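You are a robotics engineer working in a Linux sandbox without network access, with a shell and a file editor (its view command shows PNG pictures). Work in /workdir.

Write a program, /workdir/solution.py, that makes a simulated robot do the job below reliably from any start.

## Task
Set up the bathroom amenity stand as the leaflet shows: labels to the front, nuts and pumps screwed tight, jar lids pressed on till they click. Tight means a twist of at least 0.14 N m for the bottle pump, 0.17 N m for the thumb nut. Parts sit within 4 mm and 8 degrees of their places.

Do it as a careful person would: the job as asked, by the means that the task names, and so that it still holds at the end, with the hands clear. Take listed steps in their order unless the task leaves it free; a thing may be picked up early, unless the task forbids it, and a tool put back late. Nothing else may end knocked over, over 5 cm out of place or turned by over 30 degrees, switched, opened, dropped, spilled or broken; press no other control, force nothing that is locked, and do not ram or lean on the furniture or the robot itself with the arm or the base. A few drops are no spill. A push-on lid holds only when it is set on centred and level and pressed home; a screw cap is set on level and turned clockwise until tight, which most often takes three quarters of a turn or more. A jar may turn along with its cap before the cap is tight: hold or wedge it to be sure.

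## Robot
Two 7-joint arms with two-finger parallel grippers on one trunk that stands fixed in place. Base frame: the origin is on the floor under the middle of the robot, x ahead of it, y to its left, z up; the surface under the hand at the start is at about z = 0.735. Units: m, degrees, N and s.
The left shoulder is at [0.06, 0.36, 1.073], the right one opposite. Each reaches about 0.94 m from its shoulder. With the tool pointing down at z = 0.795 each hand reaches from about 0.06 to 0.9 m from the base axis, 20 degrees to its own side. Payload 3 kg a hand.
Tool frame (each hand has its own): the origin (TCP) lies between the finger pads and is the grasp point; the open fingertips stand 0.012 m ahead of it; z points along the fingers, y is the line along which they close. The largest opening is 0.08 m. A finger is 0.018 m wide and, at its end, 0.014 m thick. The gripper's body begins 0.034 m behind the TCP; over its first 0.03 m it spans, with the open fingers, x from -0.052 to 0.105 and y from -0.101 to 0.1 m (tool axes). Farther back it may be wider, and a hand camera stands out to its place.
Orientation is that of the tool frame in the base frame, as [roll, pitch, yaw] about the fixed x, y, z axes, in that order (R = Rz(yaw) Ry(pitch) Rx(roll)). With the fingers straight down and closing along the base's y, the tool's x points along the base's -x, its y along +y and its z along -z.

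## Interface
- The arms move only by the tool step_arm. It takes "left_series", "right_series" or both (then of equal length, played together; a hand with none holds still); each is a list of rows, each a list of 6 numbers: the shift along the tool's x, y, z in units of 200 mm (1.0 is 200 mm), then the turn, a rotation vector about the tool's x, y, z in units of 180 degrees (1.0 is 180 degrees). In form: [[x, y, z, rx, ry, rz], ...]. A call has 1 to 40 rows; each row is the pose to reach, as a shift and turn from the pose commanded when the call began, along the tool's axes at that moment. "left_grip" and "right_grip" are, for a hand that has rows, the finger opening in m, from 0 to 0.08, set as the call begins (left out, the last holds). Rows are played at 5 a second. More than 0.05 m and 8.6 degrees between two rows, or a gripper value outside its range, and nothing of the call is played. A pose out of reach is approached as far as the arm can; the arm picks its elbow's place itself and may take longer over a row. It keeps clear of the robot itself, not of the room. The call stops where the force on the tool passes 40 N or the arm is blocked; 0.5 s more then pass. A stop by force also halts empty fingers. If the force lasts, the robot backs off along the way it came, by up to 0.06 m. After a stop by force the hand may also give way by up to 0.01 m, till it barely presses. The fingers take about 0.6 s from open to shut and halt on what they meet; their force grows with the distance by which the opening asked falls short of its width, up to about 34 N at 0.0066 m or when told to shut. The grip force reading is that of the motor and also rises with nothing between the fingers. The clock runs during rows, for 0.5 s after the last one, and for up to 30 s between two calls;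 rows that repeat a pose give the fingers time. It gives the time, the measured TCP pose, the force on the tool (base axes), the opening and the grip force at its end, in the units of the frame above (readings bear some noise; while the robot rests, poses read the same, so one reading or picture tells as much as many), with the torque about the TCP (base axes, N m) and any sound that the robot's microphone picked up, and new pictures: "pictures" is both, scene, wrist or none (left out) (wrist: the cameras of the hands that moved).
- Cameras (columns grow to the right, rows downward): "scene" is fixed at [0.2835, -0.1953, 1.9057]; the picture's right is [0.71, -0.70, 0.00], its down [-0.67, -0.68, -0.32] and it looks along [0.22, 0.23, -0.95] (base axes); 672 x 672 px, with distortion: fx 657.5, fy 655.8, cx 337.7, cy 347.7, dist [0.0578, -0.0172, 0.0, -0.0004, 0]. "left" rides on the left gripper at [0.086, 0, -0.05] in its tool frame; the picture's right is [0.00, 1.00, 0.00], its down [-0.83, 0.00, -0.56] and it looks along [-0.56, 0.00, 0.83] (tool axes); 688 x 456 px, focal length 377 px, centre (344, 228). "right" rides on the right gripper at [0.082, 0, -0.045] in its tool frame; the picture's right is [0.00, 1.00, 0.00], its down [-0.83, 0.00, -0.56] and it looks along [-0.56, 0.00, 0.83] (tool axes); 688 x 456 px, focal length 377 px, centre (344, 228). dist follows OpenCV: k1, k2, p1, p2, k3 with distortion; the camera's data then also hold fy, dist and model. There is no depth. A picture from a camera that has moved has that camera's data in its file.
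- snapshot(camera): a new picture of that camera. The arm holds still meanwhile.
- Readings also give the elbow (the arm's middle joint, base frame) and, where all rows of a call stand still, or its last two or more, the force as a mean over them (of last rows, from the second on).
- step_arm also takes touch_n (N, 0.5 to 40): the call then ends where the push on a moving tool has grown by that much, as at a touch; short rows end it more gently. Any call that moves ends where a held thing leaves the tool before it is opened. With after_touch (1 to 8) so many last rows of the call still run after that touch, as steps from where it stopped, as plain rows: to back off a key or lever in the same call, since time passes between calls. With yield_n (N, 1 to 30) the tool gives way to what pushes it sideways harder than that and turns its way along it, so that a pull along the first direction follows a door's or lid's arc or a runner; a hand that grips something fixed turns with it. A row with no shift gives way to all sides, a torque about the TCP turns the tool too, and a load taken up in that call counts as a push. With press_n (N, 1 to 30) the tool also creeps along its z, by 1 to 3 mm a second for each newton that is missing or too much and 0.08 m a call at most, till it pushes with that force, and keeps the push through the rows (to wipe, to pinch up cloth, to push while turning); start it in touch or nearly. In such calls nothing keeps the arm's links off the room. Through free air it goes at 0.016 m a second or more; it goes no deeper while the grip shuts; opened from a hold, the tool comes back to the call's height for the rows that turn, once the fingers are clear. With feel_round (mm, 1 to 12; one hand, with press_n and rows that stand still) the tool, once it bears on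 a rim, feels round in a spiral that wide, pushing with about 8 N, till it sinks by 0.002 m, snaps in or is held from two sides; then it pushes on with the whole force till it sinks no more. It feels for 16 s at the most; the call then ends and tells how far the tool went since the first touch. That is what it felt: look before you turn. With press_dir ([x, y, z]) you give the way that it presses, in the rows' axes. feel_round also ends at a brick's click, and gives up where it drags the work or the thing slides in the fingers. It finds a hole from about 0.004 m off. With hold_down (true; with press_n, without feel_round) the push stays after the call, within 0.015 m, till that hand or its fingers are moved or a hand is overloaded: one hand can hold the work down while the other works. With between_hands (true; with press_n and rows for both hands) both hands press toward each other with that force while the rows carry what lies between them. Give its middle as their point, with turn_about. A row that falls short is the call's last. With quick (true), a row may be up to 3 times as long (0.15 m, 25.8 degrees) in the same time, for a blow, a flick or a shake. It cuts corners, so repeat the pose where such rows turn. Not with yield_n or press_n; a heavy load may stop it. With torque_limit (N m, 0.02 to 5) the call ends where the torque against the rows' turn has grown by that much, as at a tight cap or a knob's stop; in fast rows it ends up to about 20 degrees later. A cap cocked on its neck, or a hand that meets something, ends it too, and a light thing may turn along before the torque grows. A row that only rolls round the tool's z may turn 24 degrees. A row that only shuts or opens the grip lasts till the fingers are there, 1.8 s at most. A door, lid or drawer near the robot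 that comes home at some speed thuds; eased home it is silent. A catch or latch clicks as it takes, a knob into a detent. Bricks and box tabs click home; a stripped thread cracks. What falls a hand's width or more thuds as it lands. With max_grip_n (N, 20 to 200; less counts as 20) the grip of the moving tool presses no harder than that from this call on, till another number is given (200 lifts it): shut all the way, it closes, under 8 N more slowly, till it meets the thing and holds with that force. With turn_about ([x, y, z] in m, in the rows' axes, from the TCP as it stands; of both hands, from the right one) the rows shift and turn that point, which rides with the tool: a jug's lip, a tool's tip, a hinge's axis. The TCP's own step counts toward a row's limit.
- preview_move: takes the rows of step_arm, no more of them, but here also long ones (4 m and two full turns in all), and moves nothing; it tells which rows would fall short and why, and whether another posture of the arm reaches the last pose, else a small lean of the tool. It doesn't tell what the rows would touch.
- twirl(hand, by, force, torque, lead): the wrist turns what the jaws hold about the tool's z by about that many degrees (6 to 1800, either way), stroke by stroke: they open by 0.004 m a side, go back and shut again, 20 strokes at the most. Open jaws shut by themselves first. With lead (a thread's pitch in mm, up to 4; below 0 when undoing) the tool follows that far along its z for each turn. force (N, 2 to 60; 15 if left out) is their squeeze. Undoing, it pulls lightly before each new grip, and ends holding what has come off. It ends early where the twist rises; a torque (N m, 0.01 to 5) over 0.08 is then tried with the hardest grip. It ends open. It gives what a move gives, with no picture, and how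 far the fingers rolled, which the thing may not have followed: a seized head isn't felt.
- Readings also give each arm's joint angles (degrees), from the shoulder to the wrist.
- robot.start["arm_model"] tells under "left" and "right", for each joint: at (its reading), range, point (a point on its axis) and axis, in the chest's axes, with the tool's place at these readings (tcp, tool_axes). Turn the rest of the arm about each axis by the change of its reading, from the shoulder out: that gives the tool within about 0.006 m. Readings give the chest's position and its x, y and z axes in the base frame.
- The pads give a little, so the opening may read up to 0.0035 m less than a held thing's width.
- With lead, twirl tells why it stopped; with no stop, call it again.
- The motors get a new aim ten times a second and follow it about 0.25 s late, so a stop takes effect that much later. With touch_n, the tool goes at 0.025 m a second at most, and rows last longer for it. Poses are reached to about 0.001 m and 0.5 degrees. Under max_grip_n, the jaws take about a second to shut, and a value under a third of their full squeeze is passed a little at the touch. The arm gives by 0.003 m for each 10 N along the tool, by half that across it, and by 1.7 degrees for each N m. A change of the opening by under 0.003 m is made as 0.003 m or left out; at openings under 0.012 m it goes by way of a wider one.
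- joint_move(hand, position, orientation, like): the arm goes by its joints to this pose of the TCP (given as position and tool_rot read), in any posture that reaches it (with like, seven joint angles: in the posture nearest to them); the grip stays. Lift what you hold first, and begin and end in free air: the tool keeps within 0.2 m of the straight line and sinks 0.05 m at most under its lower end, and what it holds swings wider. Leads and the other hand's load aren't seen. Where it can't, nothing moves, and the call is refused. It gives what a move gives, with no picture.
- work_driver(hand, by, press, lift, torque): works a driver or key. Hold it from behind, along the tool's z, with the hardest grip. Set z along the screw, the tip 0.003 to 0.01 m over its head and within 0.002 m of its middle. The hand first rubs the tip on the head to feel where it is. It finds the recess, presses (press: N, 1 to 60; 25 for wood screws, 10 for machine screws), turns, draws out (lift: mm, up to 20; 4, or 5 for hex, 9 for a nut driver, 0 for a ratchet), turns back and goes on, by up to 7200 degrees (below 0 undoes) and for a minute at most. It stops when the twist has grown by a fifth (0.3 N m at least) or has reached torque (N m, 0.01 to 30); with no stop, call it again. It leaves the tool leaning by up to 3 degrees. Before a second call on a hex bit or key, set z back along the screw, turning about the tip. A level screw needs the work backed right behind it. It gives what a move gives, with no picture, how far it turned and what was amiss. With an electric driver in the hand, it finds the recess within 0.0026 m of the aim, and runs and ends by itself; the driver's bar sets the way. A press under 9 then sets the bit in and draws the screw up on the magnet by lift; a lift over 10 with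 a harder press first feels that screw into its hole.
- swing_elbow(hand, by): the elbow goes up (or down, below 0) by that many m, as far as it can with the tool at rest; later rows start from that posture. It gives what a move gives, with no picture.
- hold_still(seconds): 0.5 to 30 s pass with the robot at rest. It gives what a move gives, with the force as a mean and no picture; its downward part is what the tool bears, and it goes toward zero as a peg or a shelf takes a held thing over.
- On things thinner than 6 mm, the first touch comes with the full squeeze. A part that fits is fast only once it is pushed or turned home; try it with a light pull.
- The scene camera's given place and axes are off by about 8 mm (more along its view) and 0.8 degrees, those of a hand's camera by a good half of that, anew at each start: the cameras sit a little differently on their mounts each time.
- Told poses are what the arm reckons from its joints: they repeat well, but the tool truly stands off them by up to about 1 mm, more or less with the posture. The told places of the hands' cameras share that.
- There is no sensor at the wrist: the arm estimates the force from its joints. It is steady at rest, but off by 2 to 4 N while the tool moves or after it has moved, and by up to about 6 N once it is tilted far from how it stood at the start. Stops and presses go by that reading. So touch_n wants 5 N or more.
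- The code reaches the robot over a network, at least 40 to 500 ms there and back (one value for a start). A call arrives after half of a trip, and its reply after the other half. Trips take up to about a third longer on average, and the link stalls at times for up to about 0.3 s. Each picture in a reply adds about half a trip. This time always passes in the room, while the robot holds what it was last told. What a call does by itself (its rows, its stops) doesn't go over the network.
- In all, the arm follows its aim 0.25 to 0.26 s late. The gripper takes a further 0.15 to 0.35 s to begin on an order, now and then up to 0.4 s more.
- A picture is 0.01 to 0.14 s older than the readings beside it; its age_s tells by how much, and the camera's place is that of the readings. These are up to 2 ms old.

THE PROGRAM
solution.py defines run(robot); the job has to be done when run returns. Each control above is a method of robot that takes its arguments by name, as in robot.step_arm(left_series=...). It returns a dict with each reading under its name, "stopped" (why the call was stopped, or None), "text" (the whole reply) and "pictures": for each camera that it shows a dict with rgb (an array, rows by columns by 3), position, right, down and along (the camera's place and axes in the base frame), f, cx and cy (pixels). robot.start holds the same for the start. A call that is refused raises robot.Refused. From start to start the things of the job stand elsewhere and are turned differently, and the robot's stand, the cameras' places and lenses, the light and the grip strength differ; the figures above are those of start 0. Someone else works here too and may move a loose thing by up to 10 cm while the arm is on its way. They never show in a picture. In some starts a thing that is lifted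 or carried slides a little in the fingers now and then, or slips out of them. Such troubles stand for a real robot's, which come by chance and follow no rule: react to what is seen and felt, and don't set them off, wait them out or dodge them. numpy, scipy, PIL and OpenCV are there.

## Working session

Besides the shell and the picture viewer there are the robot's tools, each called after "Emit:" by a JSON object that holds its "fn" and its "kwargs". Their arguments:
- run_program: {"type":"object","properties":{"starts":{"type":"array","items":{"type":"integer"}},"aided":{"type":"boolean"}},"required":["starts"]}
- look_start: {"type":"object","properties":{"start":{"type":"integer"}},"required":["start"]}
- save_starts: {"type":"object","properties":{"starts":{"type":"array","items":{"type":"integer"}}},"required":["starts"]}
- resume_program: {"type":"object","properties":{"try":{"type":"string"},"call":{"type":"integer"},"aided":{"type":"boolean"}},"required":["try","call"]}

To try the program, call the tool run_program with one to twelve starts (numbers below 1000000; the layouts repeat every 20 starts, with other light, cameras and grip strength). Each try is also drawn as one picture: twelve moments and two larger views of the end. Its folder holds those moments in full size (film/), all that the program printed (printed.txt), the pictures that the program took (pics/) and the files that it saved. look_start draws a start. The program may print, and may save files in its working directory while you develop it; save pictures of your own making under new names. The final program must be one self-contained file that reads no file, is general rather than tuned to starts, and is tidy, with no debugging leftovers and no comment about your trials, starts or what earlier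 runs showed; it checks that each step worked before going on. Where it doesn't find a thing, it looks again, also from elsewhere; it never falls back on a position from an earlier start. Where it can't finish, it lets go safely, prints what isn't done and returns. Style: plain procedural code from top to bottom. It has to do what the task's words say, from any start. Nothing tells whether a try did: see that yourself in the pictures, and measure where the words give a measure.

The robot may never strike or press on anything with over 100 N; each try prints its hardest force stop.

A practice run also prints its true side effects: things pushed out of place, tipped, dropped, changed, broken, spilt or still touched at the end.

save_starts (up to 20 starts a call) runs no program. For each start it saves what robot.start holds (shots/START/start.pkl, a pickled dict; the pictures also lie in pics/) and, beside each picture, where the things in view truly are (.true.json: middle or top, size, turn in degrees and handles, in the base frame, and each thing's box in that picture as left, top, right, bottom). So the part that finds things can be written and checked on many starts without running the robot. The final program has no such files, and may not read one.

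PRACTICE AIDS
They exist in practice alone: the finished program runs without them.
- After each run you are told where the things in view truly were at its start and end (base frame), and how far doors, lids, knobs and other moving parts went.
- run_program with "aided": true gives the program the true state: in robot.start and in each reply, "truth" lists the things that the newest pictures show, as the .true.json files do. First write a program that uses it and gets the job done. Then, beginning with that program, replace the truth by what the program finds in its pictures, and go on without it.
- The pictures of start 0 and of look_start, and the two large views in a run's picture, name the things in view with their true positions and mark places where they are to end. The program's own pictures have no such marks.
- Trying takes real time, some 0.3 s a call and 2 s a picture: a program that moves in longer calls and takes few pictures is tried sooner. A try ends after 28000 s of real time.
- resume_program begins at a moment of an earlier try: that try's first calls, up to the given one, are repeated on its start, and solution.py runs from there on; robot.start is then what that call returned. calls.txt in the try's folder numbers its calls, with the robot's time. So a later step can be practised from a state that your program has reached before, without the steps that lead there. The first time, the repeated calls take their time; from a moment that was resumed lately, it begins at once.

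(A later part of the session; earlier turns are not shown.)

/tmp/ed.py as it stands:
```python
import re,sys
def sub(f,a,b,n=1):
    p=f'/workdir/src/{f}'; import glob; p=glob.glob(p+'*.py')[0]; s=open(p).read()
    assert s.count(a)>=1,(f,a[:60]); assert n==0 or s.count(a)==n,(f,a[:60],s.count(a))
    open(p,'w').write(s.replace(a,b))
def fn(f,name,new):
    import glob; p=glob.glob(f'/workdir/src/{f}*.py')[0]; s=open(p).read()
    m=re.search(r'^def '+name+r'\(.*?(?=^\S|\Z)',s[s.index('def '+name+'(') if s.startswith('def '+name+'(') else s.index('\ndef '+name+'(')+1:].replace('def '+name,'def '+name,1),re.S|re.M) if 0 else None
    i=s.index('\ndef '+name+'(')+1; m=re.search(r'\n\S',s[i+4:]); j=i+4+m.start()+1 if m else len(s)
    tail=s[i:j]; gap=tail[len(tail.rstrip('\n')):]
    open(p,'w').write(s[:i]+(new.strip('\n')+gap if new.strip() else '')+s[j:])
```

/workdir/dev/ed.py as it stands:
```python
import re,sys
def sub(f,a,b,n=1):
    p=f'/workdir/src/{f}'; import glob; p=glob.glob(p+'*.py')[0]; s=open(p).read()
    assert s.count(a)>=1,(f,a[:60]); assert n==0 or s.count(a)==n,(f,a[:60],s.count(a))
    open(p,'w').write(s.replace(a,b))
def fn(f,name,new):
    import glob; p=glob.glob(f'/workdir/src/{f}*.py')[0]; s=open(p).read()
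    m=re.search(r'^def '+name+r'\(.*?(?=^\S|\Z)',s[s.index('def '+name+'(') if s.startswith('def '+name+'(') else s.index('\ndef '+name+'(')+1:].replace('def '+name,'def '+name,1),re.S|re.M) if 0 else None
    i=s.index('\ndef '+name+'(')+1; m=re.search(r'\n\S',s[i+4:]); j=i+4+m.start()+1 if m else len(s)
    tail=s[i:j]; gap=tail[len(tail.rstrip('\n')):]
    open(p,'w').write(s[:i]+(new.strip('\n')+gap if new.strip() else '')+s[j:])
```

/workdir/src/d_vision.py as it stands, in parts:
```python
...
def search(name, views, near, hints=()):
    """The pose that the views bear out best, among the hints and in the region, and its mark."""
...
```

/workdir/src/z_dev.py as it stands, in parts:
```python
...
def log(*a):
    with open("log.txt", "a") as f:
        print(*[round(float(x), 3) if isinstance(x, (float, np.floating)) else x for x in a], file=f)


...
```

```bash
cd /workdir
cat > dev/lg.sh <<'E'
#!/bin/bash
# lg.sh run from-pattern nlines [q]
f=/workdir/runs/$1/log.txt; n=$(grep -n -m1 -E "$2" $f | cut -d: -f1); n=$((n+${5:-0}))
if [ "$4" = q ]; then sed -n "${n},$((n+$3))p" $f | sed -e 's/ F \[[^]]*\]//' -e 's/wNone //' -e 's/  */ /g' | cut -c1-${W:-190}
else sed -n "${n},$((n+$3))p" $f | grep -v '^  e' | sed -e 's/ q \[[^]]*\] model [-0-9]* [-0-9]*//' -e 's/wNone //' -e 's/\[ *-\?0\.0\?1\? *-\?0\.0\?1\? *-1\. *\]//' -e 's/  */ /g' -e 's/; the commanded.*//' -e 's/stopped in row/STOP/' | cut -c1-${W:-170}; fi
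E
chmod +x dev/lg.sh; head -2000 runs/012_start109/log.txt > /tmp/l; cp /tmp/l runs/012_start109/log.txt; n=$(grep -n -m1 "out of reach" /tmp/l | cut -d: -f1); sed -n "$((n-14)),$((n+3))p" /tmp/l | sed -e 's/ F \[[^]]*\]//' -e 's/wNone //' -e 's/  */ /g' | cut -c1-210; grep -h probe runs/012_*/log.txt | awk '{print $3,$4,$5,$6,$7,$8,$9,$10,$11,$12,$13,$14,$15}' | sed 's/thumb//;s/gel//' | head -42
```

```text
 c258 l t716.2 n8 {'touch_n': 14} [-55.4 344.8 52.9] [ 0. -0. -1.] W 21.8 q [22, 23, -5, 138, 7, 19, 31] model 18 36 
 c259 l t721.5 n23 [ 40.5 -52.4 158.6] [ 0. 0. -1.] W 21.8 q [32, 57, 19, 59, -18, 67, -77] model 65 -84 
 c260 l t722.4 n1 [ 44.1 -72.7 157.5] [-0. 0. -1.] W 21.8 q [35, 63, 20, 48, -19, 72, -85] model 70 -91 
 e l [ 35. 63. 20. 48. -19. 72. -85.] -> [ 43. 61. 1. 49. -1. 70. -91.] want [ 44. 63. 0. 48. 0. 72. -91.] 
 c261 l t724.8 n2 [ 45.2 -73.1 158.1] [-0. -0. -1.] W 21.8 q [43, 62, 2, 48, -1, 71, -91] model 71 -91 
in hand right thumb nut 0.722 0.722 [-0.08 -0.56 -0.11 0.07 0.6 0.02] view 68
stand seen [-0.88 0.29 0.01 0.03 -0.01 -0. ] 74 0.08
 c262 l t727.3 n6 [ 45. -72.6 134.3] [-0. -0. -1.] W 21.8 q [43, 63, 2, 49, -1, 68, -90] model 68 -91 
 c263 l t729.9 n13 {'touch_n': 7} [ 44.8 -72.9 125.9] [-0.01 -0.01 -1. ] W 21.8 q [43, 64, 2, 48, -1, 68, -90] model 68 -91 stopped in row 10 (left hand): the force on the tool changed by as much as was asked; 
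lowered right thumb nut -0.876
start thread 104
 c264 l t733.6 n14 {'torque_limit': 0.45} [ 44.6 -73.3 125.6] [-0. 0.01 -1. ] W 21.8 q [36, 66, 17, 47, -17, 70, -190] model 69 -195 
 c265 l t735.2 n1 w41 [ 44.5 -73.3 125.6] [-0. 0.01 -1. ] W 40.9 q [36, 66, 17, 46, -16, 70, -190] model 69 -195 
 c266 l t738.7 n14 {'touch_n': 11} [ 43.6 -73.1 185.5] [-0. 0.01 -1. ] W 40.9 q [36, 62, 18, 45, -16, 75, -190] model 74 -195 
 c267 l t740.1 n31 w80 [ 43.4 -72.2 257.8] [-0. 0.01 -1. ] W 79.9 q [38, 62, 18, 33, -16, 86, -191] model 85 -195 ['left hand out of reach, approached as far as the arm can: row 3 (row 3: the arm is stretched; 
 e l [ 38. 62. 18. 33. -16. 86. -191.] -> [ 44. 61. 1. 34. -1. 85. -195.] want [ 46. 62. 0. 33. -0. 86. -195.] 
 c268 l t745.8 n18 [ 53.8 -24.6 267.8] [ 0. 0. -1.] W 79.9 q [51, 48, -18, 57, 14, 76, -64] model 75 -59 
located right thumb nut 0.942 True 2 [ 44. -73.4 109.98 -4.25 3.95 131.6 ] views [69, 70]
 nut grip 17.8 limit 0.2 True 15.0 twist -0.09 0.01  
 nut grip 18.3 limit 0.3 True 17.5 twist -0.07 0.03  
 nut grip 17.7 limit 0.4 False 23.4 twist 0.21 0.1  
 nut grip 18.2 limit 0.5 False 23.7 twist 0.2 0.06  
 nut grip 18.4 limit 0.6 False 23.3 twist 0.18 0.11  
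 nut grip 23.1 limit 0.2 True 8.7 twist -0.22 -0.14  
 nut grip 23.3 limit 0.3 True 18.4 twist -0.04 0.1  
 nut grip 22.8 limit 0.4 False 23.6 twist 0.22 0.15  
 nut grip 22.6 limit 0.5 False 23.3 twist 0.23 0.23  
 nut grip 22.8 limit 0.6 False 23.5 twist 0.25 0.13  
 pump grip 18.6 limit 0.2 True 9.7 twist 0.01 0.0  
 pump grip 17.8 limit 0.3 True 12.199 twist -0.02 -0.03  
 pump grip 18.2 limit 0.4 True 14.199 twist 0.0 0.0  
 pump grip 18.1 limit 0.5 False 23.398 twist 0.2 0.17  
 pump grip 18.2 limit 0.6 False 23.397 twist 0.19 0.19  
 pump grip 22.9 limit 0.2 True 1.0 twist -0.01 0.0  
 pump grip 22.6 limit 0.3 True 6.999 twist 0.01 -0.01  
 pump grip 22.5 limit 0.4 True 11.698 twist 0.01 0.01  
 pump grip 23.0 limit 0.5 False 23.297 twist 0.34 0.3  
 pump grip 22.9 limit 0.6 False 23.297 twist 0.35 0.36  
 nut grip 17.0 limit 0.2 True 17.4 twist -0.01 0.04  
 nut grip 16.9 limit 0.3 True 20.7 twist 0.08 -0.01  
 nut grip 17.4 limit 0.4 False 23.6 twist 0.25 0.24  
 nut grip 17.4 limit 0.5 False 23.7 twist 0.21 0.22  
 nut grip 16.8 limit 0.6 False 23.5 twist 0.18 0.17  
 nut grip 43.8 limit 0.2 True 15.8 twist -0.29 -0.22  
 nut grip 44.0 limit 0.3 True 16.9 twist -0.29 -0.01  
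 nut grip 44.1 limit 0.4 True 19.4 twist -0.25 -0.12  
 nut grip 43.6 limit 0.5 True 20.2 twist -0.2 0.01  
 nut grip 44.5 limit 0.6 False 22.899 twist 0.58 0.49  
 nut grip 20.8 limit 0.2 False 24.0 twist 0.0 -0.09  
 nut grip 20.5 limit 0.3 False 23.9 twist 0.01 -0.07  
 nut grip 20.7 limit 0.4 False 24.3 twist 0.04 -0.06  
 nut grip 20.8 limit 0.5 False 24.2 twist 0.03 -0.05  
 nut grip 21.0 limit 0.6 False 24.3 twist -0.01 -0.02  
 nut grip 34.2 limit 0.2 True 0.7 twist 0.02 0.03  
 nut grip 35.5 limit 0.3 False 23.9 twist 0.04 -0.1  
 nut grip 34.6 limit 0.4 False 24.2 twist 0.02 -0.09  
 nut grip 35.0 limit 0.5 False 23.9 twist 0.09 0.01  
 nut grip 35.0 limit 0.6 False 23.9 twist 0.11 -0.1  
 pump grip 20.9 limit 0.2 True 18.8 twist -0.01 -0.01  
 pump grip 21.1 limit 0.3 True 6.9 twist 0.0 -0.01  
```

```bash
cd /workdir; for s in 154 104 112 120; do echo == $s; grep -E "^stroke" runs/012_start$s/log.txt | awk '{n=NF; k=$2 $3; if(k!=p){printf "\n%s (%.1f): ",k,$(n-2)}; p=k; printf "%s%d/%.2f ", ($(n-5)=="True"?"S":""), $(n-4), $n}'; echo; done; grep -h -o "heard[^']*" runs/012_*/log.txt | sort | uniq -c
```

```text
== 154

leftthumb (5.4): 245/-0.02 244/0.02 245/0.00 244/0.00 245/0.11 244/0.02 245/0.03 244/0.02 244/0.25 245/0.04 245/0.04 244/0.09 244/0.05 245/0.06 244/0.06 245/0.15 
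rightthumb (5.7): 245/-0.02 244/0.01 245/-0.05 244/0.04 244/0.02 245/0.00 245/-0.05 245/-0.05 244/0.01 244/0.07 245/0.01 245/-0.04 244/0.01 244/-0.03 245/-0.02 244/-0.05 S7/0.08 
shampoopump (8.0): 180/0.00 180/-0.01 180/0.01 179/0.01 179/0.08 179/0.00 179/0.11 S18/-0.04 S24/-0.01 S5/0.01 
showergel (8.2): 180/0.00 180/0.00 179/0.06 180/-0.09 179/0.11 S19/0.00 S21/0.00 S5/-0.01 
bodylotion (7.9): 180/0.00 180/-0.01 180/0.00 179/0.00 179/0.23 S90/-0.19 S8/-0.02 S7/-0.01 
== 104

leftthumb (5.5): 245/-0.01 S50/-0.01 194/-0.01 245/0.00 245/0.03 244/-0.01 245/0.01 244/-0.03 245/0.04 S192/0.15 52/0.07 S50/0.18 194/0.05 S188/0.02 S0/0.01 S0/0.16 
rightthumb (5.3): 244/-0.01 245/-0.03 245/0.05 244/-0.04 245/-0.11 244/-0.01 244/0.02 245/-0.18 244/-0.02 244/0.08 245/0.02 S54/0.24 S1/0.25 S50/0.10 S18/-0.16 S67/0.14 
shampoopump (8.3): 179/0.02 180/0.11 180/0.05 179/0.00 180/0.24 178/0.21 S12/-0.02 S23/-0.01 S14/-0.02 
showergel (8.2): 179/0.00 180/0.02 179/0.02 179/-0.01 179/-0.05 S11/-0.08 S12/-0.01 S9/-0.02 
bodylotion (7.9): S119/-0.01 60/0.00 180/-0.01 180/-0.03 179/0.05 S178/-0.03 S16/-0.02 S4/0.01 
== 112

leftthumb (5.1): 245/-0.11 245/-0.04 245/0.01 244/-0.02 245/-0.01 245/-0.01 244/-0.01 245/-0.02 244/-0.07 245/-0.13 245/-0.04 244/-0.01 245/0.02 244/0.01 244/0.11 244/0.19 
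rightthumb (5.6): 245/-0.02 245/0.02 244/0.00 244/0.01 245/0.02 244/0.04 245/0.01 245/-0.01 245/-0.08 245/-0.07 244/-0.05 S183/0.08 61/-0.10 244/-0.03 245/-0.01 245/-0.07 245/-0.08 
shampoopump (7.6): 180/0.01 180/0.00 179/0.00 S77/-0.01 102/-0.01 179/0.07 S28/-0.02 S18/-0.07 S10/-0.05 
showergel (8.1): 179/0.01 179/0.00 180/-0.05 179/0.00 179/0.12 S26/-0.13 S10/0.00 S8/0.00 
bodylotion (8.5): 180/-0.02 179/0.01 180/0.01 179/0.00 180/0.00 S97/-0.08 S34/-0.05 S9/0.00 38/0.12 S25/0.01 S11/-0.02 S8/-0.03 
== 120

leftthumb (5.3): 245/0.04 245/-0.03 245/0.05 244/-0.02 245/0.03 245/-0.05 244/0.02 245/0.03 245/-0.01 S70/0.08 174/-0.16 S39/-0.02 204/-0.02 245/-0.08 244/-0.07 245/-0.10 
shampoopump (8.0): 180/0.00 180/0.10 179/0.06 180/-0.03 179/0.14 180/0.03 S27/0.00 S11/-0.04 S23/-0.12 
showergel (8.5): 179/0.00 180/0.00 180/0.08 179/0.04 180/0.02 179/0.08 S20/-0.03 S7/-0.03 S30/0.00 S13/0.00 S6/0.00 
bodylotion (7.9): 180/0.00 179/0.01 179/0.00 180/0.06 179/0.04 S14/-0.18 S10/-0.04 S21/0.00 
      8 heard: snap
      4 heard: thud
```

```bash
cd /workdir; for s in 104 109 112 118 120 141 154; do grep -h probe runs/012_start$s/log.txt | awk -v s=$s '{k=$4 int(($6+2)/1) ; i=(NR-1)%5; if(i==0) printf "\n%s %s g%.0f: ",s,$4,$6; printf "%s%.0f %.2f/%.2f | ", ($9=="True"?"S":""),$10,$12,$13}'; done; echo; dev/lg.sh 012_start112 "===== right thumb" 75 | grep -v -E "n1 w(32|0) |n11 \[" | head -48
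```

```text
104 nut g18: S15 -0.09/0.01 | S18 -0.07/0.03 | 23 0.21/0.10 | 24 0.20/0.06 | 23 0.18/0.11 | 
104 nut g23: S9 -0.22/-0.14 | S18 -0.04/0.10 | 24 0.22/0.15 | 23 0.23/0.23 | 24 0.25/0.13 | 
104 pump g19: S10 0.01/0.00 | S12 -0.02/-0.03 | S14 0.00/0.00 | 23 0.20/0.17 | 23 0.19/0.19 | 
104 pump g23: S1 -0.01/0.00 | S7 0.01/-0.01 | S12 0.01/0.01 | 23 0.34/0.30 | 23 0.35/0.36 | 
109 nut g17: S17 -0.01/0.04 | S21 0.08/-0.01 | 24 0.25/0.24 | 24 0.21/0.22 | 24 0.18/0.17 | 
109 nut g44: S16 -0.29/-0.22 | S17 -0.29/-0.01 | S19 -0.25/-0.12 | S20 -0.20/0.01 | 23 0.58/0.49 | 
112 nut g21: 24 0.00/-0.09 | 24 0.01/-0.07 | 24 0.04/-0.06 | 24 0.03/-0.05 | 24 -0.01/-0.02 | 
112 nut g34: S1 0.02/0.03 | 24 0.04/-0.10 | 24 0.02/-0.09 | 24 0.09/0.01 | 24 0.11/-0.10 | 
112 pump g21: S19 -0.01/-0.01 | S7 0.00/-0.01 | 24 0.24/0.19 | 24 0.26/0.24 | 24 0.29/0.24 | 
112 pump g35: S0 -0.01/-0.02 | S4 -0.01/0.00 | S15 0.02/0.00 | 23 0.47/0.44 | 23 0.48/0.39 | 
120 pump g20: S5 0.01/0.00 | 24 0.20/0.17 | 24 0.19/0.16 | 24 0.21/0.19 | 24 0.12/0.10 | 
120 pump g42: S0 0.00/-0.01 | S17 -0.02/-0.01 | S18 0.00/0.00 | S22 0.01/0.00 | 24 0.36/0.32 | 
141 nut g17: S5 0.12/0.17 | 24 0.04/0.04 | 24 0.01/-0.01 | 24 0.05/0.07 | 24 0.07/0.05 | 
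141 nut g37: S0 0.11/0.17 | S0 0.05/0.08 | S1 0.07/0.24 | 24 0.13/-0.04 | 24 0.13/0.10 | 
154 nut g18: 24 -0.04/-0.07 | 24 0.03/-0.04 | 24 -0.05/-0.06 | 24 0.00/-0.08 | 24 -0.04/-0.05 | 
154 nut g45: S-0 0.07/0.17 | S0 0.14/0.19 | S0 0.24/0.17 | 24 0.11/0.01 | 24 0.11/-0.11 | 
154 pump g18: S5 0.00/-0.01 | 24 0.16/0.13 | 24 0.14/0.12 | 24 0.16/0.14 | 24 0.17/0.14 | 
154 pump g45: S0 0.02/-0.01 | S2 0.02/0.00 | S2 0.02/0.00 | S5 0.02/-0.01 | S4 0.00/0.00 | 
===== right thumb nut 1718.5
 c640 l t1722.9 n5 w80 [-107.2 344.5 171.4] W 79.9 F [0.8, -0.1, 0.5] 
 c641 l t1724.0 n2 [-104.6 344.9 164. ] W 79.9 F [0.5, -0.7, 1.3] 
 c642 l t1727.5 n13 w80 [-48.2 394.2 165. ] W 79.9 F [-1.3, 0.2, -0.7] 
 c643 l t1728.7 n2 [-47.3 393.6 165. ] W 79.9 F [-3.4, 0.2, -0.5] 
located right thumb nut 1.003 True 2 [-56.38 344.64 8.71 0. -0. -7.77] views [229, 230]
stock locking bar 0.291 [-129.92 143.22 32.27 -0. 0. 3.15]
offset right thumb nut 429.771 -97.293 0.004
plan right thumb nut left final 0.072 grip [ 0. 0. 14.5 -0. -0. -120. ] 23 41 41 to [ 45. -73. 112.4 0. 0. 0. ]
 c644 l t1734.3 n4 w41 [-56.6 344.4 165. ] W 44.8 F [-0.9, 0.8, -0.6] 
 c645 l t1735.8 n4 [-56.1 344.3 83.3] W 41.1 F [0.3, 0.8, 0.8] 
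before grasp right thumb nut 0.736 1.0 [-0.05 -0.02 -0. ] [ 0.38 0.25 -0.03] view 231
 c646 l t1737.5 n4 [-56. 344.9 65.3] W 41.1 F [-0.2, 2.9, 1.2] 
 c647 l t1741.6 n17 {'touch_n': 9} [-55.9 344.9 23.6] W 41.1 F [-2.2, 1.4, 1.2] 
 c649 l t1745.2 n8 {'touch_n': 14} [-55.4 344.9 53. ] W 22.9 F [-0.3, 0.6, -2.3] 
 c650 l t1749.0 n14 [ 45.5 -73. 158.5] W 22.9 F [0.1, 2.1, -2.4] 
 c651 l t1751.4 n2 [ 44.9 -72.8 157.6] W 22.9 F [-0.4, 1.0, -2.1] 
in hand right thumb nut 0.671 0.844 [-1.17 0.04 1.01 -0.23 2.74 -0.05] view 232
 c652 l t1753.5 n3 [ 45.2 -72.1 159.1] [-0.02 -0.04 -1. ] W 22.9 F [-1.7, 0.9, -1.0] 
 c653 l t1754.6 n2 [ 46.8 -71.4 158.8] [-0.03 -0.04 -1. ] W 22.9 F [-1.6, 1.2, -0.9] 
in hand right thumb nut 0.841 0.841 [-0.23 0.01 -0.19 0. 0.38 0.01] view 233
stand seen [ 1.02 -0.2 -0.06 0. -0.06 -0.05] 87 0.195
 c654 l t1756.7 n6 [ 45.6 -72.4 135.6] [-0.03 -0.04 -1. ] W 22.9 F [0.0, -0.8, -0.7] 
 c655 l t1759.8 n13 {'touch_n': 7} [ 46.5 -71.9 126.6] [-0.03 -0.05 -1. ] W 22.9 F [0.3, 0.4, 0.9] STOP 12 (left hand): the force on the tool changed by as much as was as
lowered right thumb nut -1.087
start thread 112
 c656 l t1763.8 n15 {'torque_limit': 0.45} [ 46.8 -73.8 126.5] [-0.03 0.04 -1. ] W 22.9 F [-0.7, 0.9, 4.7] 
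 c657 l t1765.1 n1 w41 [ 46.9 -74.9 125.9] [-0.03 0.04 -1. ] W 41.1 F [-0.5, 1.4, 1.1] 
 c658 l t1768.6 n14 {'touch_n': 11} [ 46.8 -74.6 185.7] [-0.03 0.04 -1. ] W 41.1 F [-1.9, 0.8, -2.1] 
 c659 l t1772.7 n16 w80 [ 82.7 -41.2 267.2] W 79.9 F [-2.3, -0.2, 0.8] 
 c660 l t1773.8 n2 [ 84.1 -40.8 268.2] W 79.9 F [-1.4, 0.1, -0.1] 
located right thumb nut 0.967 True 2 [ 46.25 -73.62 111.07 -1.33 -4.47 -108.48] views [234, 235]
stock locking bar 0.293 [-36.17 -44.43 17.51 0. -0. 172.73]
offset right thumb nut 1.398 5.067 3.997
 c661 l t1781.3 n19 w41 [ 52.1 -67.3 200.2] W 41.1 F [0.6, 0.0, 1.9] 
 c662 l t1782.8 n4 w41 [ 46.1 -73.1 185.4] W 41.1 F [-0.4, 0.2, 1.2] 
 c663 l t1785.3 n2 [ 46.8 -73.1 184.7] W 41.1 F [-1.8, 0.8, 0.2] 
before grasp right thumb nut 0.822 1.0 [-0.05 -0.01 0.01] [-0.11 -0.38 0.06] view 236
 c664 l t1787.0 n4 [ 45.7 -73.5 167.9] W 41.1 F [-2.2, -0.2, 0.8] 
 c665 l t1791.2 n17 {'touch_n': 9} [ 45.7 -73.4 125.7] W 41.1 F [-0.8, -0.8, 3.1] 
 c667 l t1796.0 n11 {'torque_limit': 0.38} [ 45.5 -72.9 124.9] W 22.2 F [-4.2, 7.1, 0.0] 
stroke right thumb nut False 245.4 0.0 5.607 twist -0.02
 c671 l t1807.8 n11 {'torque_limit': 0.38} [ 46.5 -73.3 124.3] W 23.3 F [1.2, 2.0, 0.1] 
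stroke right thumb nut False 245.1 0.5 5.607 twist 0.02
 c675 l t1820.1 n11 {'torque_limit': 0.38} [ 46.1 -73.1 123.7] W 22.6 F [-1.2, 1.7, 1.6] 
stroke right thumb nut False 244.901 1.5 5.607 twist 0.0
 c679 l t1831.9 n11 {'torque_limit': 0.38} [ 45. -72.7 122.9] W 21.8 F [-0.7, -0.5, -0.4] 
stroke right thumb nut False 244.401 2.3 5.607 twist 0.01
```

```bash
cd /workdir; dev/lg.sh 012_start118 "===== locking bar" 150 | grep -v -E "n1 w(32|0) |n11 \[|^ c[0-9]* . t[0-9.]* n2 " | awk '/===== left thumb/{f=1} f' | cut -c1-150 | head -64
```

```text
===== left thumb nut 544.8
 c192 l t547.6 n9 w80 [-80.3 356.2 169.1] W 79.9 F [0.4, -0.8, 1.3] 
 c194 l t553.3 n13 w80 [-93.7 431.6 163. ] W 79.9 F [1.7, 0.3, 0.0] 
located left thumb nut 0.861 True 2 [-54.21 399.82 7.34 1.6 -0.07 -45.71] views [66, 67]
offset left thumb nut 262.309 -98.659 1.555
plan left thumb nut left final 1.442 grip [ 0. 0. 14.5 0. 0. -75. ] 23 41 41 to [ 45. 157. 112.4 0. 0. 0. ]
 c196 l t557.8 n11 w41 [-54.3 399.9 163. ] [ 0.01 0.03 -1. ] W 41.1 F [0.0, 0.7, 2.1] 
 c197 l t560.5 n4 [-53.6 399. 81.7] [ 0.01 0.03 -1. ] W 41.1 F [1.2, 0.0, 0.5] 
before grasp left thumb nut 0.829 1.0 [ 0.01 -0.02 -0.01] [-0.04 0.37 0.11] view 68
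 c198 l t562.1 n4 [-55. 399.7 64.3] [ 0.01 0.02 -1. ] W 41.1 F [1.0, 0.7, 1.6] 
 c199 l t566.1 n17 {'touch_n': 9} [-54.2 400.1 21.9] [ 0.01 0.02 -1. ] W 41.1 F [0.0, 0.3, 0.3] 
 c201 l t569.6 n8 {'touch_n': 14} [-54.5 400.1 52. ] [ 0.01 0.02 -1. ] W 22.2 F [0.1, 0.0, 1.3] 
in hand left thumb nut 0.684 0.846 [-0.97 0.11 0.36 0.46 -1.48 0.14] view 69
stand seen [ 0.03 -0.37 0.2 0.01 -0.01 0.02] 151 0.133
 c204 l t576.0 n6 [ 44.5 158. 135.3] [ 0. 0.03 -1. ] W 22.2 F [0.9, 1.6, 1.2] 
 c205 l t578.6 n13 {'touch_n': 7} [ 44.5 157.8 125.5] [-0. 0.03 -1. ] W 21.8 F [-1.5, -0.2, 2.1] STOP 10 (left hand): the force on the tool changed by
lowered left thumb nut -1.968
start thread 144
 c206 l t583.4 n19 {'torque_limit': 0.45} [ 46.3 155.1 124.9] [ 0.01 -0.02 -1. ] W 21.8 F [1.5, -2.8, 1.1] 
 c207 l t584.4 n1 w41 [ 45.8 156.3 124.7] [ 0.01 -0.02 -1. ] W 41.1 F [0.5, -0.2, 0.4] 
 c208 l t587.8 n14 {'touch_n': 11} [ 46.2 156.2 184.4] [ 0.01 -0.02 -1. ] W 41.1 F [-0.9, -1.7, 1.4] 
 c209 l t592.0 n17 w80 [ 69.7 198.3 266.1] W 79.9 F [0.7, 0.0, 1.4] 
located left thumb nut 0.93 True 2 [ 44.98 156.7 109.66 0. 0. -151.07] views [70, 71]
offset left thumb nut 0.306 3.659 0.004
 c211 l t598.9 n19 w41 [ 50.1 163.5 198.7] W 41.1 F [0.1, 0.6, 0.7] 
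 c212 l t600.3 n4 w41 [ 45.1 157.8 184.1] W 41.1 F [-0.9, 0.5, 1.3] 
before grasp left thumb nut 0.821 1.0 [-0.01 0.01 -0. ] [0.55 0.23 0.16] view 72
 c214 l t604.3 n4 [ 45.7 156.9 166.1] W 41.1 F [0.6, -1.0, 2.2] 
 c215 l t608.1 n16 {'touch_n': 9} [ 46.1 157. 125.1] W 41.1 F [0.1, -0.3, 0.6] 
 c217 l t612.8 n11 {'torque_limit': 0.38} [ 44.4 156.1 124.4] W 21.8 F [-3.6, -1.5, 1.5] 
stroke left thumb nut False 245.601 0.0 4.314 twist -0.01
 c221 l t624.3 n11 {'torque_limit': 0.38} [ 46.1 156.3 123.6] W 22.2 F [-3.3, -6.0, 0.8] 
stroke left thumb nut False 244.401 0.903 4.314 twist -0.01
 c225 l t638.0 n11 {'torque_limit': 0.38} [ 45.7 156.4 123.1] W 21.8 F [-3.2, -2.9, 1.8] 
stroke left thumb nut False 245.303 1.404 4.314 twist -0.02
 c229 l t649.2 n11 {'torque_limit': 0.38} [ 42.6 157. 122.2] W 21.8 F [-14.7, -1.0, 4.5] 
stroke left thumb nut False 244.802 2.205 4.314 twist -0.03
 c233 l t661.7 n11 {'torque_limit': 0.38} [ 45.3 157.9 120.7] W 21.8 F [-11.5, -3.3, 0.9] 
stroke left thumb nut False 245.402 3.208 4.314 twist 0.04
 c237 l t674.1 n11 {'torque_limit': 0.38} [ 50. 157.8 120.6] W 22.2 F [-2.1, -4.8, 0.7] 
stroke left thumb nut False 244.402 3.799 4.314 twist -0.01
 c241 l t685.6 n11 {'torque_limit': 0.38} [ 47. 158.5 120.5] W 23.3 F [2.4, -2.0, 2.2] 
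stroke left thumb nut False 245.301 3.601 4.314 twist -0.05
 c245 l t696.2 n11 {'torque_limit': 0.38} [ 48.6 158.4 119. ] W 22.2 F [8.6, -1.9, 0.6] 
stroke left thumb nut False 244.9 5.2 4.314 twist -0.03
 c249 l t708.0 n11 {'torque_limit': 0.38} [ 42.7 158.9 119.6] W 22.2 F [-2.7, 6.4, 1.6] 
stroke left thumb nut False 244.701 5.098 4.314 twist 0.17
 c253 l t718.1 n11 {'torque_limit': 0.38} [ 41.7 152.1 119.5] W 20.0 F [-1.9, -5.1, 1.2] STOP 3 (left hand): the torque grew by the amount asked
stroke left thumb nut True 30.502 5.597 4.314 twist -0.19
TROUBLE left thumb nut the fingers lost it
 c257 l t728.1 n3 [ 37.2 149.5 117.9] W 31.8 F [-0.1, -0.7, 1.8] 
 c258 l t731.0 n11 {'touch_n': 20} [ 42.5 154.8 164.6] W 31.8 F [0.1, 0.0, 1.1] 
 c259 l t732.9 n6 w80 [ -1.6 140.5 265.3] W 79.9 F [0.6, 0.7, -0.1] 
 c261 l t737.3 n13 w80 [ 37.8 205.3 265.9] W 79.9 F [-0.3, -0.1, 1.5] 
located left thumb nut 0.989 True 2 [ 55.27 160.22 104.75 0. -0. -29.65] views [73, 74]
offset left thumb nut 10.759 -1.251 0.004
plan left thumb nut left final 1.51 grip [ 0. 0. 14.5 -0. -0. -120. ] 23 41 41 to [ 45. 157. 112.4 0. 0. 0. ]
 c263 l t743.2 n9 w41 [ 55.7 160. 179.4] W 40.7 F [1.0, 1.7, 1.3] 
before grasp left thumb nut 0.866 1.0 [-0.01 -0.07 0.01] [ 0.42 0.14 -0.02] view 75
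 c265 l t747.0 n4 [ 55.4 160.9 161. ] W 40.7 F [-0.1, -0.3, 1.1] 
 c266 l t750.8 n16 {'touch_n': 9} [ 55.3 160.1 119.6] W 40.7 F [-0.8, 0.0, 0.6] 
 c268 l t753.6 n8 {'touch_n': 14} [ 53.9 160.7 119.2] W 22.6 F [-6.5, 0.9, 1.6] STOP 4 (left hand): the force on the tool changed by as much as was as
TROUBLE left thumb nut it can't be lifted
 c269 l t754.8 n3 [ 54. 160.7 119.2] W 22.6 F [-5.1, 0.2, 2.1] 
```

```bash
cd /workdir; grep -E "stand seen|=====|TROUBLE|^offset" runs/012_start141/log.txt | cut -c1-100 | head -48; dev/lg.sh 012_start141 "TROUBLE shower gel bottle" 5 n -4;  dev/lg.sh 012_start141 "TROUBLE shampoo pump" 8 n -7
```

```text
===== shampoo bottle 248.1
offset shampoo bottle 313.38 -7.871 130.287
stand seen [-0.43  0.1  -0.13 -0.02  0.02 -0.04] 124 0.124
offset shampoo bottle 0.314 0.057 0.722
===== shower gel bottle 335.2
offset shower gel bottle 273.969 -7.922 0.123
TROUBLE shower gel bottle it can't be lifted
offset shower gel bottle 272.46 -7.898 4.654
stand seen [-0.31  0.23 -0.11 -0.05 -0.03 -0.03] 135 0.132
offset shower gel bottle 0.717 0.179 0.172
===== body lotion bottle 416.6
offset body lotion bottle 265.239 -7.826 0.107
stand seen [-0.46 -0.14  0.37 -0.04  0.04 -0.01] 37 0.123
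offset body lotion bottle 0.541 -0.175 0.062
===== locking bar 471.2
offset locking bar 331.342 -98.035 0.046
stand seen [-0.31 -0.29  0.17 -0.03  0.01  0.01] 84 0.141
offset locking bar 0.197 -0.581 0.089
===== left thumb nut 530.6
offset left thumb nut 277.636 -97.132 0.004
stand seen [-0.12  0.26  0.14 -0.02 -0.02 -0.02] 65 0.178
offset left thumb nut 0.43 5.068 0.004
offset left thumb nut 1.113 -0.333 0.004
===== right thumb nut 818.1
offset right thumb nut 429.91 -97.195 0.004
stand seen [ 0.32  1.24  0.34  0.04  0.11 -0.09] 73 0.158
offset right thumb nut 0.822 4.56 0.004
offset right thumb nut 0.867 -1.33 0.004
===== shampoo pump 1178.7
offset shampoo pump 295.092 -17.301 0.004
stand seen [-0.08  0.79 -0.43 -0.06 -0.02 -0.26] 112 0.158
offset shampoo pump 1.407 7.549 0.004
offset shampoo pump 7.79 -0.246 0.005
TROUBLE shampoo pump it can't be lifted
offset shampoo pump 8.05 -1.096 0.006
TROUBLE shampoo pump it can't be lifted
===== shower gel pump 1426.8
offset shower gel pump 297.834 -17.257 0.004
stand seen [ 2.81  4.29 -0.23 -0.   -0.05 -0.73] 82 0.262
offset shower gel pump 5.484 8.956 0.004
TROUBLE shower gel pump it can't be lifted
offset shower gel pump 5.307 7.562 0.004
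TROUBLE shower gel pump it can't be lifted
offset shower gel pump 5.735 7.591 0.004
TROUBLE shower gel pump it can't be lifted
offset shower gel pump 7.491 7.778 0.004
TROUBLE shower gel pump it can't be lifted
offset shower gel pump 8.224 8.019 0.004
 c119 l t360.9 n4 [ 45.9 316.2 145.7] [ 0.18 -0.1 -0.98] W 39.7 F [-0.3, 0.7, 0.1] 
 c120 l t364.7 n16 {'touch_n': 9} [ 46.5 315.8 104.6] [ 0.18 -0.1 -0.98] W 39.7 F [0.2, 1.2, -0.2] 
 c121 l t366.1 n1 w0 {'max_grip_n': 200} [ 46.5 316. 104.6] [ 0.18 -0.11 -0.98] W 21.6 F [0.7, 1.4, -0.3] 
 c122 l t367.7 n8 {'touch_n': 14} [ 46.7 315.7 134. ] [ 0.18 -0.11 -0.98] W 0.0 F [0.5, 1.0, -2.2] STOP 6 (left hand): the held thing left the tool
TROUBLE shower gel bottle it can't be lifted
 c123 l t368.9 n3 [ 46.7 315.7 134. ] [ 0.18 -0.11 -0.98] W 0.0 F [0.4, 2.1, -1.1] 
 c491 r t1377.5 n2 [ 52.4 108.6 184.2] W 48.0 F [-0.5, -0.4, -1.4] 
before grasp shampoo pump 0.709 0.773 [ 0.02 0.04 -0.09] [-0.39 0.5 -0.06] view 92
 c492 r t1379.0 n4 [ 52.5 108.6 165.8] W 48.0 F [0.5, -1.2, -0.1] 
 c493 r t1382.8 n16 {'touch_n': 9} [ 51.6 108.6 124.2] W 48.0 F [0.2, -0.7, 1.5] 
 c494 r t1384.5 n1 w0 {'max_grip_n': 200} [ 52.4 109.1 124.5] W 28.6 F [0.8, 0.9, 0.7] 
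 c495 r t1385.8 n19 {'touch_n': 14} [ 51.2 108.9 124.5] W 28.6 F [-1.5, 0.4, -1.3] STOP 3 (right hand): the force on the tool changed by as much as was asked
TROUBLE shampoo pump it can't be lifted
 c496 r t1387.0 n3 [ 51.3 108.9 124.5] W 28.6 F [-1.4, 0.3, -1.7] 
```

```bash
cd /workdir; grep -E "^  c2(1[5-9]|[2-4][0-9]|5[0-6]) " runs/012_start118/log.txt | sed -e 's/wNone //' -e "s/{[^}]*}//" -e 's/  */ /g' -e 's/model.*//' | awk '{$1="";$2="";print}' | sed -e 's/\[ *-\?0\.0\?1\? *-\?0\.0\?1\? *-1\. *\]//' | cut -c1-120
```

```text
  t608.1 n16 [ 46.1 157. 125.1]  W 41.1 F [0.1, -0.3, 0.6] q [27, 46, -6, 82, 5, 53, 79]
  t610.0 n1 w0 [ 45.9 157.2 125.2]  W 22.6 F [-0.1, 0.3, 0.9] q [27, 46, -6, 82, 5, 53, 79]
  t612.8 n11 [ 44.4 156.1 124.4]  W 21.8 F [-3.6, -1.5, 1.5] q [-4, 52, 36, 81, -33, 58, -147]
  t615.5 n1 w32 [ 44.5 156.1 124.6]  W 31.8 F [0.8, 0.9, 1.4] q [-4, 52, 36, 81, -33, 58, -148]
  t619.5 n11 [ 47.3 159.1 124. ]  W 31.8 F [-0.2, 0.3, 2.1] q [28, 46, -8, 82, 7, 53, 78]
  t621.0 n1 w0 [ 46.5 158.6 124.3]  W 23.3 F [-2.8, 0.5, 3.5] q [28, 46, -8, 82, 6, 53, 78]
  t624.3 n11 [ 46.1 156.3 123.6]  W 22.2 F [-3.3, -6.0, 0.8] q [-4, 52, 35, 81, -32, 58, -147]
  t627.4 n1 w32 [ 46.2 156.3 123.6]  W 32.2 F [-1.3, -0.7, 0.7] q [-4, 52, 35, 81, -32, 58, -147]
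  t631.4 n11 [ 47.4 159.7 123.8]  W 32.2 F [0.4, -0.7, 0.5] q [29, 46, -9, 82, 7, 53, 78]
  t633.1 n1 w0 [ 47.3 159.7 123.7]  W 23.3 F [-0.1, -0.6, 0.5] q [28, 46, -9, 82, 7, 53, 78]
  t638.0 n11 [ 45.7 156.4 123.1]  W 21.8 F [-3.2, -2.9, 1.8] q [-3, 52, 34, 81, -31, 57, -148]
  t640.9 n1 w32 [ 45.8 156.3 123.2]  W 31.8 F [-0.2, 0.4, 1.7] q [-3, 52, 34, 81, -32, 57, -148]
  t644.9 n11 [ 47.3 160.6 122.5]  W 31.8 F [0.1, -0.3, 0.2] q [29, 46, -9, 82, 8, 52, 78]
  t646.4 n1 w0 [ 47. 159.9 122.9]  W 22.9 F [1.2, -0.9, 0.7] q [29, 46, -9, 82, 8, 53, 78]
  t649.2 n11 [ 42.6 157. 122.2]  W 21.8 F [-14.7, -1.0, 4.5] q [-3, 51, 34, 82, -31, 57, -147]
  t652.1 n1 w32 [ 42.9 157. 122.2]  W 31.8 F [0.4, 0.7, 1.4] q [-3, 51, 34, 82, -31, 57, -147]
  t656.2 n11 [ 50.5 159.9 122.9]  W 31.8 F [-0.3, -1.0, 2.2] q [29, 46, -10, 81, 8, 53, 78]
  t657.7 n1 w0 [ 48.8 161.9 121.9]  W 22.9 F [-7.3, 4.6, 3.6] q [29, 46, -10, 82, 8, 54, 77]
  t661.7 n11 [ 45.3 157.9 120.7]  W 21.8 F [-11.5, -3.3, 0.9] q [-3, 52, 33, 81, -31, 57, -148]
  t664.6 n1 w32 [ 45.6 157.9 120.8]  W 31.8 F [0.6, 0.4, 0.5] q [-3, 52, 33, 81, -31, 57, -148]
  t668.6 n11 [ 51. 160.4 121.3]  W 31.8 F [-0.4, -0.2, -0.1] q [29, 47, -10, 82, 9, 53, 78]
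  t670.5 n1 w0 [ 51. 159.9 121.4]  W 23.3 F [1.0, -0.3, 0.1] q [29, 47, -10, 81, 9, 53, 77]
  t674.1 n11 [ 50. 157.8 120.6]  W 22.2 F [-2.1, -4.8, 0.7] q [-2, 52, 33, 80, -31, 57, -147]
  t677.0 n1 w32 [ 50.1 157.8 120.7]  W 32.2 F [-0.6, 0.1, 0.5] q [-2, 52, 33, 80, -31, 57, -147]
  t681.2 n11 [ 46.5 159.8 120.2]  W 32.2 F [0.2, 0.2, 1.4] q [30, 46, -10, 82, 9, 53, 78]
  t682.8 n1 w0 [ 47.7 158.9 121.6]  W 23.3 F [2.5, -1.6, 1.0] q [30, 46, -10, 82, 9, 52, 78]
  t685.6 n11 [ 47. 158.5 120.5]  W 23.3 F [2.4, -2.0, 2.2] q [-3, 51, 33, 81, -31, 57, -147]
  t687.9 n1 w32 [ 46.4 159.5 120.4]  W 32.2 F [-0.2, 0.0, 1.2] q [-3, 51, 33, 81, -31, 56, -147]
  t692.0 n11 [ 45.7 157.7 120.2]  W 32.2 F [-0.5, 0.5, 0.8] q [30, 46, -10, 82, 9, 53, 78]
  t693.4 n1 w0 [ 45.6 157.1 120. ]  W 22.2 F [-0.2, 0.9, 0.9] q [30, 46, -10, 82, 9, 53, 78]
  t696.2 n11 [ 48.6 158.4 119. ]  W 22.2 F [8.6, -1.9, 0.6] q [-2, 52, 33, 81, -31, 57, -147]
  t698.9 n1 w32 [ 48.5 158.4 119. ]  W 32.2 F [0.1, -0.9, 0.4] q [-2, 52, 33, 81, -31, 57, -147]
  t702.9 n11 [ 43.1 156.1 120. ]  W 32.2 F [1.3, 0.0, 1.3] q [30, 46, -10, 82, 9, 53, 79]
  t704.4 n1 w0 [ 44.2 155.4 120.1]  W 23.3 F [2.0, -2.3, -0.2] q [30, 46, -10, 82, 9, 53, 78]
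  t708.0 n11 [ 42.7 158.9 119.6]  W 22.2 F [-2.7, 6.4, 1.6] q [-3, 51, 33, 82, -31, 56, -146]
  t711.0 n1 w32 [ 42.7 159. 119.6]  W 32.2 F [0.1, 0.2, 0.9] q [-3, 51, 33, 82, -31, 56, -146]
  t715.2 n11 [ 46.7 154.1 119.8]  W 32.2 F [0.0, -0.7, 1.4] q [30, 47, -10, 82, 9, 53, 78]
  t716.9 n1 w0 [ 44.6 155.3 119.6]  W 23.3 F [-6.1, 4.0, 0.5] q [30, 46, -10, 82, 9, 53, 78]
  t718.1 n11 [ 41.7 152.1 119.5]  W 20.0 F [-1.9, -5.1, 1.2] q [26, 46, -5, 83, 4, 52, 51]
  t721.6 n1 w32 [ 40.5 152.3 119.1]  W 31.8 F [0.0, -1.0, 0.7] q [26, 46, -5, 83, 4, 52, 51]
  t724.9 n1 w0 [ 37.2 149.6 118. ]  W 0.0 F [-8.1, -2.8, 1.9] q [26, 45, -4, 83, 4, 52, 51]
  t726.9 n1 w32 [ 37.2 149.6 117.9]  W 31.8 F [0.0, -0.6, 1.8] q [26, 45, -4, 83, 4, 52, 51]
```

```bash
cd /workdir; n=$(grep -n -m1 "joint 2, 7\|7 at its end" runs/012_start109/log.txt | cut -d: -f1); sed -n "$((n-9)),$((n+1))p" runs/012_start109/log.txt | sed -e 's/ F \[[^]]*\]//' -e 's/wNone //' -e 's/  */ /g' | cut -c1-170; for s in 154 104; do echo "== $s"; awk '/===== soap [0-9]/{f=1} f' runs/012_start$s/log.txt | grep -v "^  [ce]" | head -14 | cut -c1-150; done; echo == 112;  awk '/===== locking/{f=1} f' runs/012_start112/log.txt | grep -v "^  [ce]" | head -14 | cut -c1-150
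```

```text
 c360 r t986.6 n1 w32 [ 43.3 -75.1 118.5] [-0. -0.01 -1. ] W 31.7 q [-48, 65, 74, 112, -71, 67, -189] model 36 -131 
probe right thumb nut grip 43.6 limit 0.5 True 20.2 twist -0.2 0.01 
 c361 r t988.7 n1 [ 43.4 -74.8 118.8] [ 0. -0. -1.] W 31.7 q [-49, 68, 76, 112, -74, 70, -209] model 36 -110 
 c362 r t989.9 n1 w0 {'max_grip_n': 200} [ 43.3 -75.2 118.6] [ 0. -0.01 -1. ] W 23.1 q [-49, 68, 76, 112, -74, 70, -209] model 36 -110 
 c363 r t992.2 n8 {'torque_limit': 0.6} [ 43.9 -74.3 118.5] [-0. -0.01 -1. ] W 21.8 q [-49, 66, 75, 112, -72, 69, -186] model 37 -133 
 c364 r t994.7 n1 w32 [ 42.7 -74.9 118.8] [-0. -0.01 -1. ] W 31.7 q [-49, 66, 75, 112, -72, 68, -185] model 36 -134 
probe right thumb nut grip 44.5 limit 0.6 False 22.899 twist 0.58 0.49 
 c365 r t996.9 n1 [ 42.5 -74.7 119. ] [-0. -0.01 -1. ] W 31.7 q [-49, 68, 76, 112, -74, 70, -208] model 36 -111 
 c366 r t1000.3 n14 {'touch_n': 11} [ 43.5 -74.6 178.8] [-0. -0.01 -1. ] W 31.7 q [-52, 66, 83, 112, -70, 75, -209] model 43 -111 
 c367 r t1002.2 n22 w80 [ 43.8 -75.3 262.1] [-0. -0. -1.] W 79.9 q [-51, 83, 102, 108, -80, 100, -209] model 54 -109 ['right hand out of reach, approached as far as the a
 c368 r t1003.3 n18 w80 [ 43.4 -74.8 262.3] [-0. -0. -1.] W 79.9 q [-47, 97, 110, 108, -90, 112, -209] model 54 -108 ['right hand out of reach, approached as far as the a
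== 154
===== soap 2351.1
located soap 1.12 True 2 [ -69.02 -426.37    9.13    0.     -0.     34.85] views [171, 172]
offset soap 295.153 -10.771 34.849
plan soap right final 2.081 grip [ 0.   0.  27.5  0.   0.   0. ] 56 74 66 to [ -45.  -132.2   27.4    0.     0.   180. ]
before grasp soap 0.992 1.0 [ 0.   -0.04  0.14] [ 0.08 -0.01  0.32] view 173
in hand soap 0.979 0.979 [-0.99 -0.38 -0.17  0.34  0.8  -0.27] view 174
lowered soap 0.289
located soap 0.944 True 2 [ -43.94 -131.76   25.4     0.     -0.    179.79] views [175, 176]
offset soap 1.153 5.495 0.214
plan soap right relay 1.394 grip [ 3.91  0.32 33.88 -1.74  0.05  0.26] 56.171 74.171 74.171 to [-170.     69.23    0.      0.      0.     -0.21]
before grasp soap 0.991 0.745 [-0.  0.  0.] [ 0.06 -0.15  0.  ] view 177
in hand soap 0.93 0.93 [ 1.75  0.37  0.27 -0.45  0.75 -0.29] view 178
lowered soap -0.433
located soap 1.12 True 2 [-170.9    70.1     0.01   -0.     -0.     -0.46] views [179, 180]
== 104
===== soap 2400.7
located soap 1.059 True 2 [ -64.74 -443.88    7.62    9.63   -0.21   20.41] views [179, 180]
offset soap 312.308 -12.284 22.568
plan soap right final 2.431 grip [ 0.   0.  27.5  0.   0.   0. ] 56 74 66 to [ -45.  -132.2   27.4    0.     0.     0. ]
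before grasp soap 0.976 1.0 [ 0.06 -0.02 -0.18] [-0.17 -0.12  0.09] view 181
in hand soap 0.849 0.849 [ 0.18 -0.56  0.15  0.08 -0.6   0.25] view 182
lowered soap 0.012
located soap 0.794 True 2 [ -44.55 -132.68   26.05   -0.     -0.      0.79] views [183, 184]
offset soap 0.655 6.146 0.793
plan soap right relay 1.49 grip [  -4.13   -0.35   33.84   -0.38    3.06 -179.97] 56.128 74.128 74.128 to [-170.     19.85    0.      0.     -0.   -17
before grasp soap 0.707 1.0 [-0.03  0.    0.03] [ 0.49 -0.26 -0.06] view 185
in hand soap 0.879 0.879 [ 1.23 -0.66  0.69  0.31  0.57 -0.27] view 186
lowered soap -0.417
located soap 1.12 True 2 [-170.15   20.08   -0.03    0.     -0.   -179.46] views [187, 188]
== 112
===== locking bar 397.0
located locking bar 0.52 False 3 [-169.14  -72.58   -0.33    0.      0.      0.05] views [49, 50, 51]
offset locking bar 242.87 -98.332 0.046
plan locking bar left final 0.515 grip [  0.    0.   13.7  -0.   -0.  -90. ] 38 56 56 to [45. 42. 98.  0.  0.  0.]
before grasp locking bar 0.714 0.758 [ 0.11 -0.   -0.05] [ 0.02 -0.19  0.13] view 52
in hand locking bar 0.456 0.456 [ 0.28 -0.05 -0.09 -0.04  0.58  0.06] view 53
stand seen [ 0.49 -0.29 -0.41  0.01 -0.02  0.06] 86 0.152
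lowered locking bar 0.052
located locking bar 0.431 False 3 [45.8  41.42 97.29  0.02  0.   -0.04] views [54, 55, 56]
stock locking bar 0.255 [-44.34 156.36   9.05  -0.    -0.    64.71]
TROUBLE locking bar it isn't to be seen
stock locking bar 0.246 [-45.69 -52.49  24.55   0.    -0.01 174.11]
TROUBLE locking bar it isn't to be seen
stock locking bar 0.309 [-50.84 -44.82  16.98   1.87  -1.52   0.91]
```

```bash
cd /workdir; python3 - <<'E'
import re
for s in (109,154,104,112,141,120):
    cur=None;out={}
    for l in open(f'runs/012_start{s}/log.txt'):
        if l.startswith('====='): cur=l.split()[1]+l.split()[2][:3]
        if "'torque_limit': 0.38" in l or "'torque_limit': 0.28" in l:
            q=eval(re.search(r' q (\[[^]]*\])',l).group(1)); p=eval(re.search(r' q (\[[^]]*\])',prev).group(1))
            out.setdefault(cur+' '+l.split()[1],[]).append(f'{p[2]}/{p[6]}>{q[2]}/{q[6]}')
        if l.startswith('  c'): prev=l
    for k,v in out.items():
        if 'thu' in k or 'sham' in k: print(s,k,' '.join(v[:3]),'...',' '.join(v[5:9:3]))
E
dev/lg.sh 012_start109 "===== right thumb" 400 q | grep -m1 -B7 "'torque_limit': 0.38" | cut -c1-150
```

```text
109 leftthu l -8/85>36/-137 -8/85>36/-137 -8/85>37/-136 ... -8/86>36/-135 -8/87>36/-134
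109 rightthu r -6/-178>-50/43 -6/-178>-50/43 -7/-178>-50/43 ... -6/-178>-50/44 -5/-179>-49/42
154 leftthu l -2/87>41/-136 -2/86>41/-136 -3/86>41/-136 ... -4/86>40/-134 -4/88>40/-132
154 rightthu l -3/88>36/-142 -5/87>36/-141 -4/87>35/-142 ... -3/88>36/-141 -4/88>34/-140
154 shampoopum l -2/76>31/-88 -2/75>31/-88 -2/76>30/-88 ... -3/75>31/-87 0/58>5/36
104 leftthu l -2/83>40/-140 -2/82>7/36 7/36>40/-140 ... -4/82>40/-139 -4/83>40/-139
104 rightthu l 0/82>40/-145 -1/82>41/-145 -1/81>40/-145 ... -1/82>41/-144 0/82>41/-143
104 shampoopum l 0/65>32/-99 -1/64>31/-100 -2/64>32/-98 ... -1/64>31/-98 5/32>7/19
112 leftthu l -1/84>43/-138 -1/84>42/-138 -2/84>43/-138 ... -2/85>42/-137 -3/84>41/-137
112 rightthu l -1/74>39/-154 -3/73>39/-153 -3/74>39/-153 ... -3/74>39/-152 -2/76>38/-151
112 shampoopum l 0/59>32/-105 -1/58>32/-104 -1/58>32/-104 ... -2/58>30/-104 7/16>9/7
141 leftthu l -1/84>36/-146 -4/83>36/-146 -4/83>36/-146 ... -3/85>34/-146 -3/86>34/-145
141 rightthu r 7/-168>-38/56 6/-168>-38/55 6/-168>-38/55 ... 6/-168>-38/54 6/-169>-37/54
141 shampoopum r 6/-104>-26/61 6/-104>-27/62 6/-104>-27/61 ... 6/-104>-10/-18
120 leftthu l -1/80>41/-143 -2/80>42/-141 -3/80>42/-142 ... -3/80>41/-141 -4/81>41/-141
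120 shampoopum l 0/62>32/-101 -1/62>31/-102 -2/62>32/-100 ... -2/63>31/-101 5/27>9/6
 c271 r t758.2 n18 w33 [ -6.4 -114.2 220.7] [-0. 0. -1.] W 33.3 q [27, 7, -13, 129, 2, 45, -132] model 45 130 
 c272 r t760.4 n6 w33 [ 44. -72.9 184.7] [ 0. -0. -1.] W 33.3 q [24, 19, -8, 117, 3, 44, -178] model 44 175 
 c273 r t761.4 n2 [ 43.9 -73.1 184.8] [ 0. -0. -1.] W 33.3 q [24, 19, -8, 118, 3, 44, -177] model 44 175 
before grasp right thumb nut 0.841 1.0 [-0.01 -0.03 0.01] [0.28 0.12 0.08] view 71
 c274 r t763.0 n4 [ 43.8 -73. 165.9] [-0. 0.01 -1. ] W 33.3 q [23, 21, -7, 118, 4, 42, -179] model 42 176 
 c275 r t766.9 n16 {'touch_n': 9} [ 44. -72.4 124.1] [ 0. -0. -1.] W 33.3 q [23, 25, -6, 118, 4, 37, -178] model 37 175 
 c276 r t768.4 n1 w0 {'max_grip_n': 26} [ 44.2 -73.4 124.3] [ 0. -0. -1.] W 23.4 q [23, 25, -6, 118, 4, 37, -178] model 37 175 
 c277 r t771.3 n11 {'torque_limit': 0.38} [ 45.8 -73.8 123.6] [ 0. -0.01 -1. ] W 23.4 q [64, 38, -50, 115, 41, 46, 43] model 37 -70 
```

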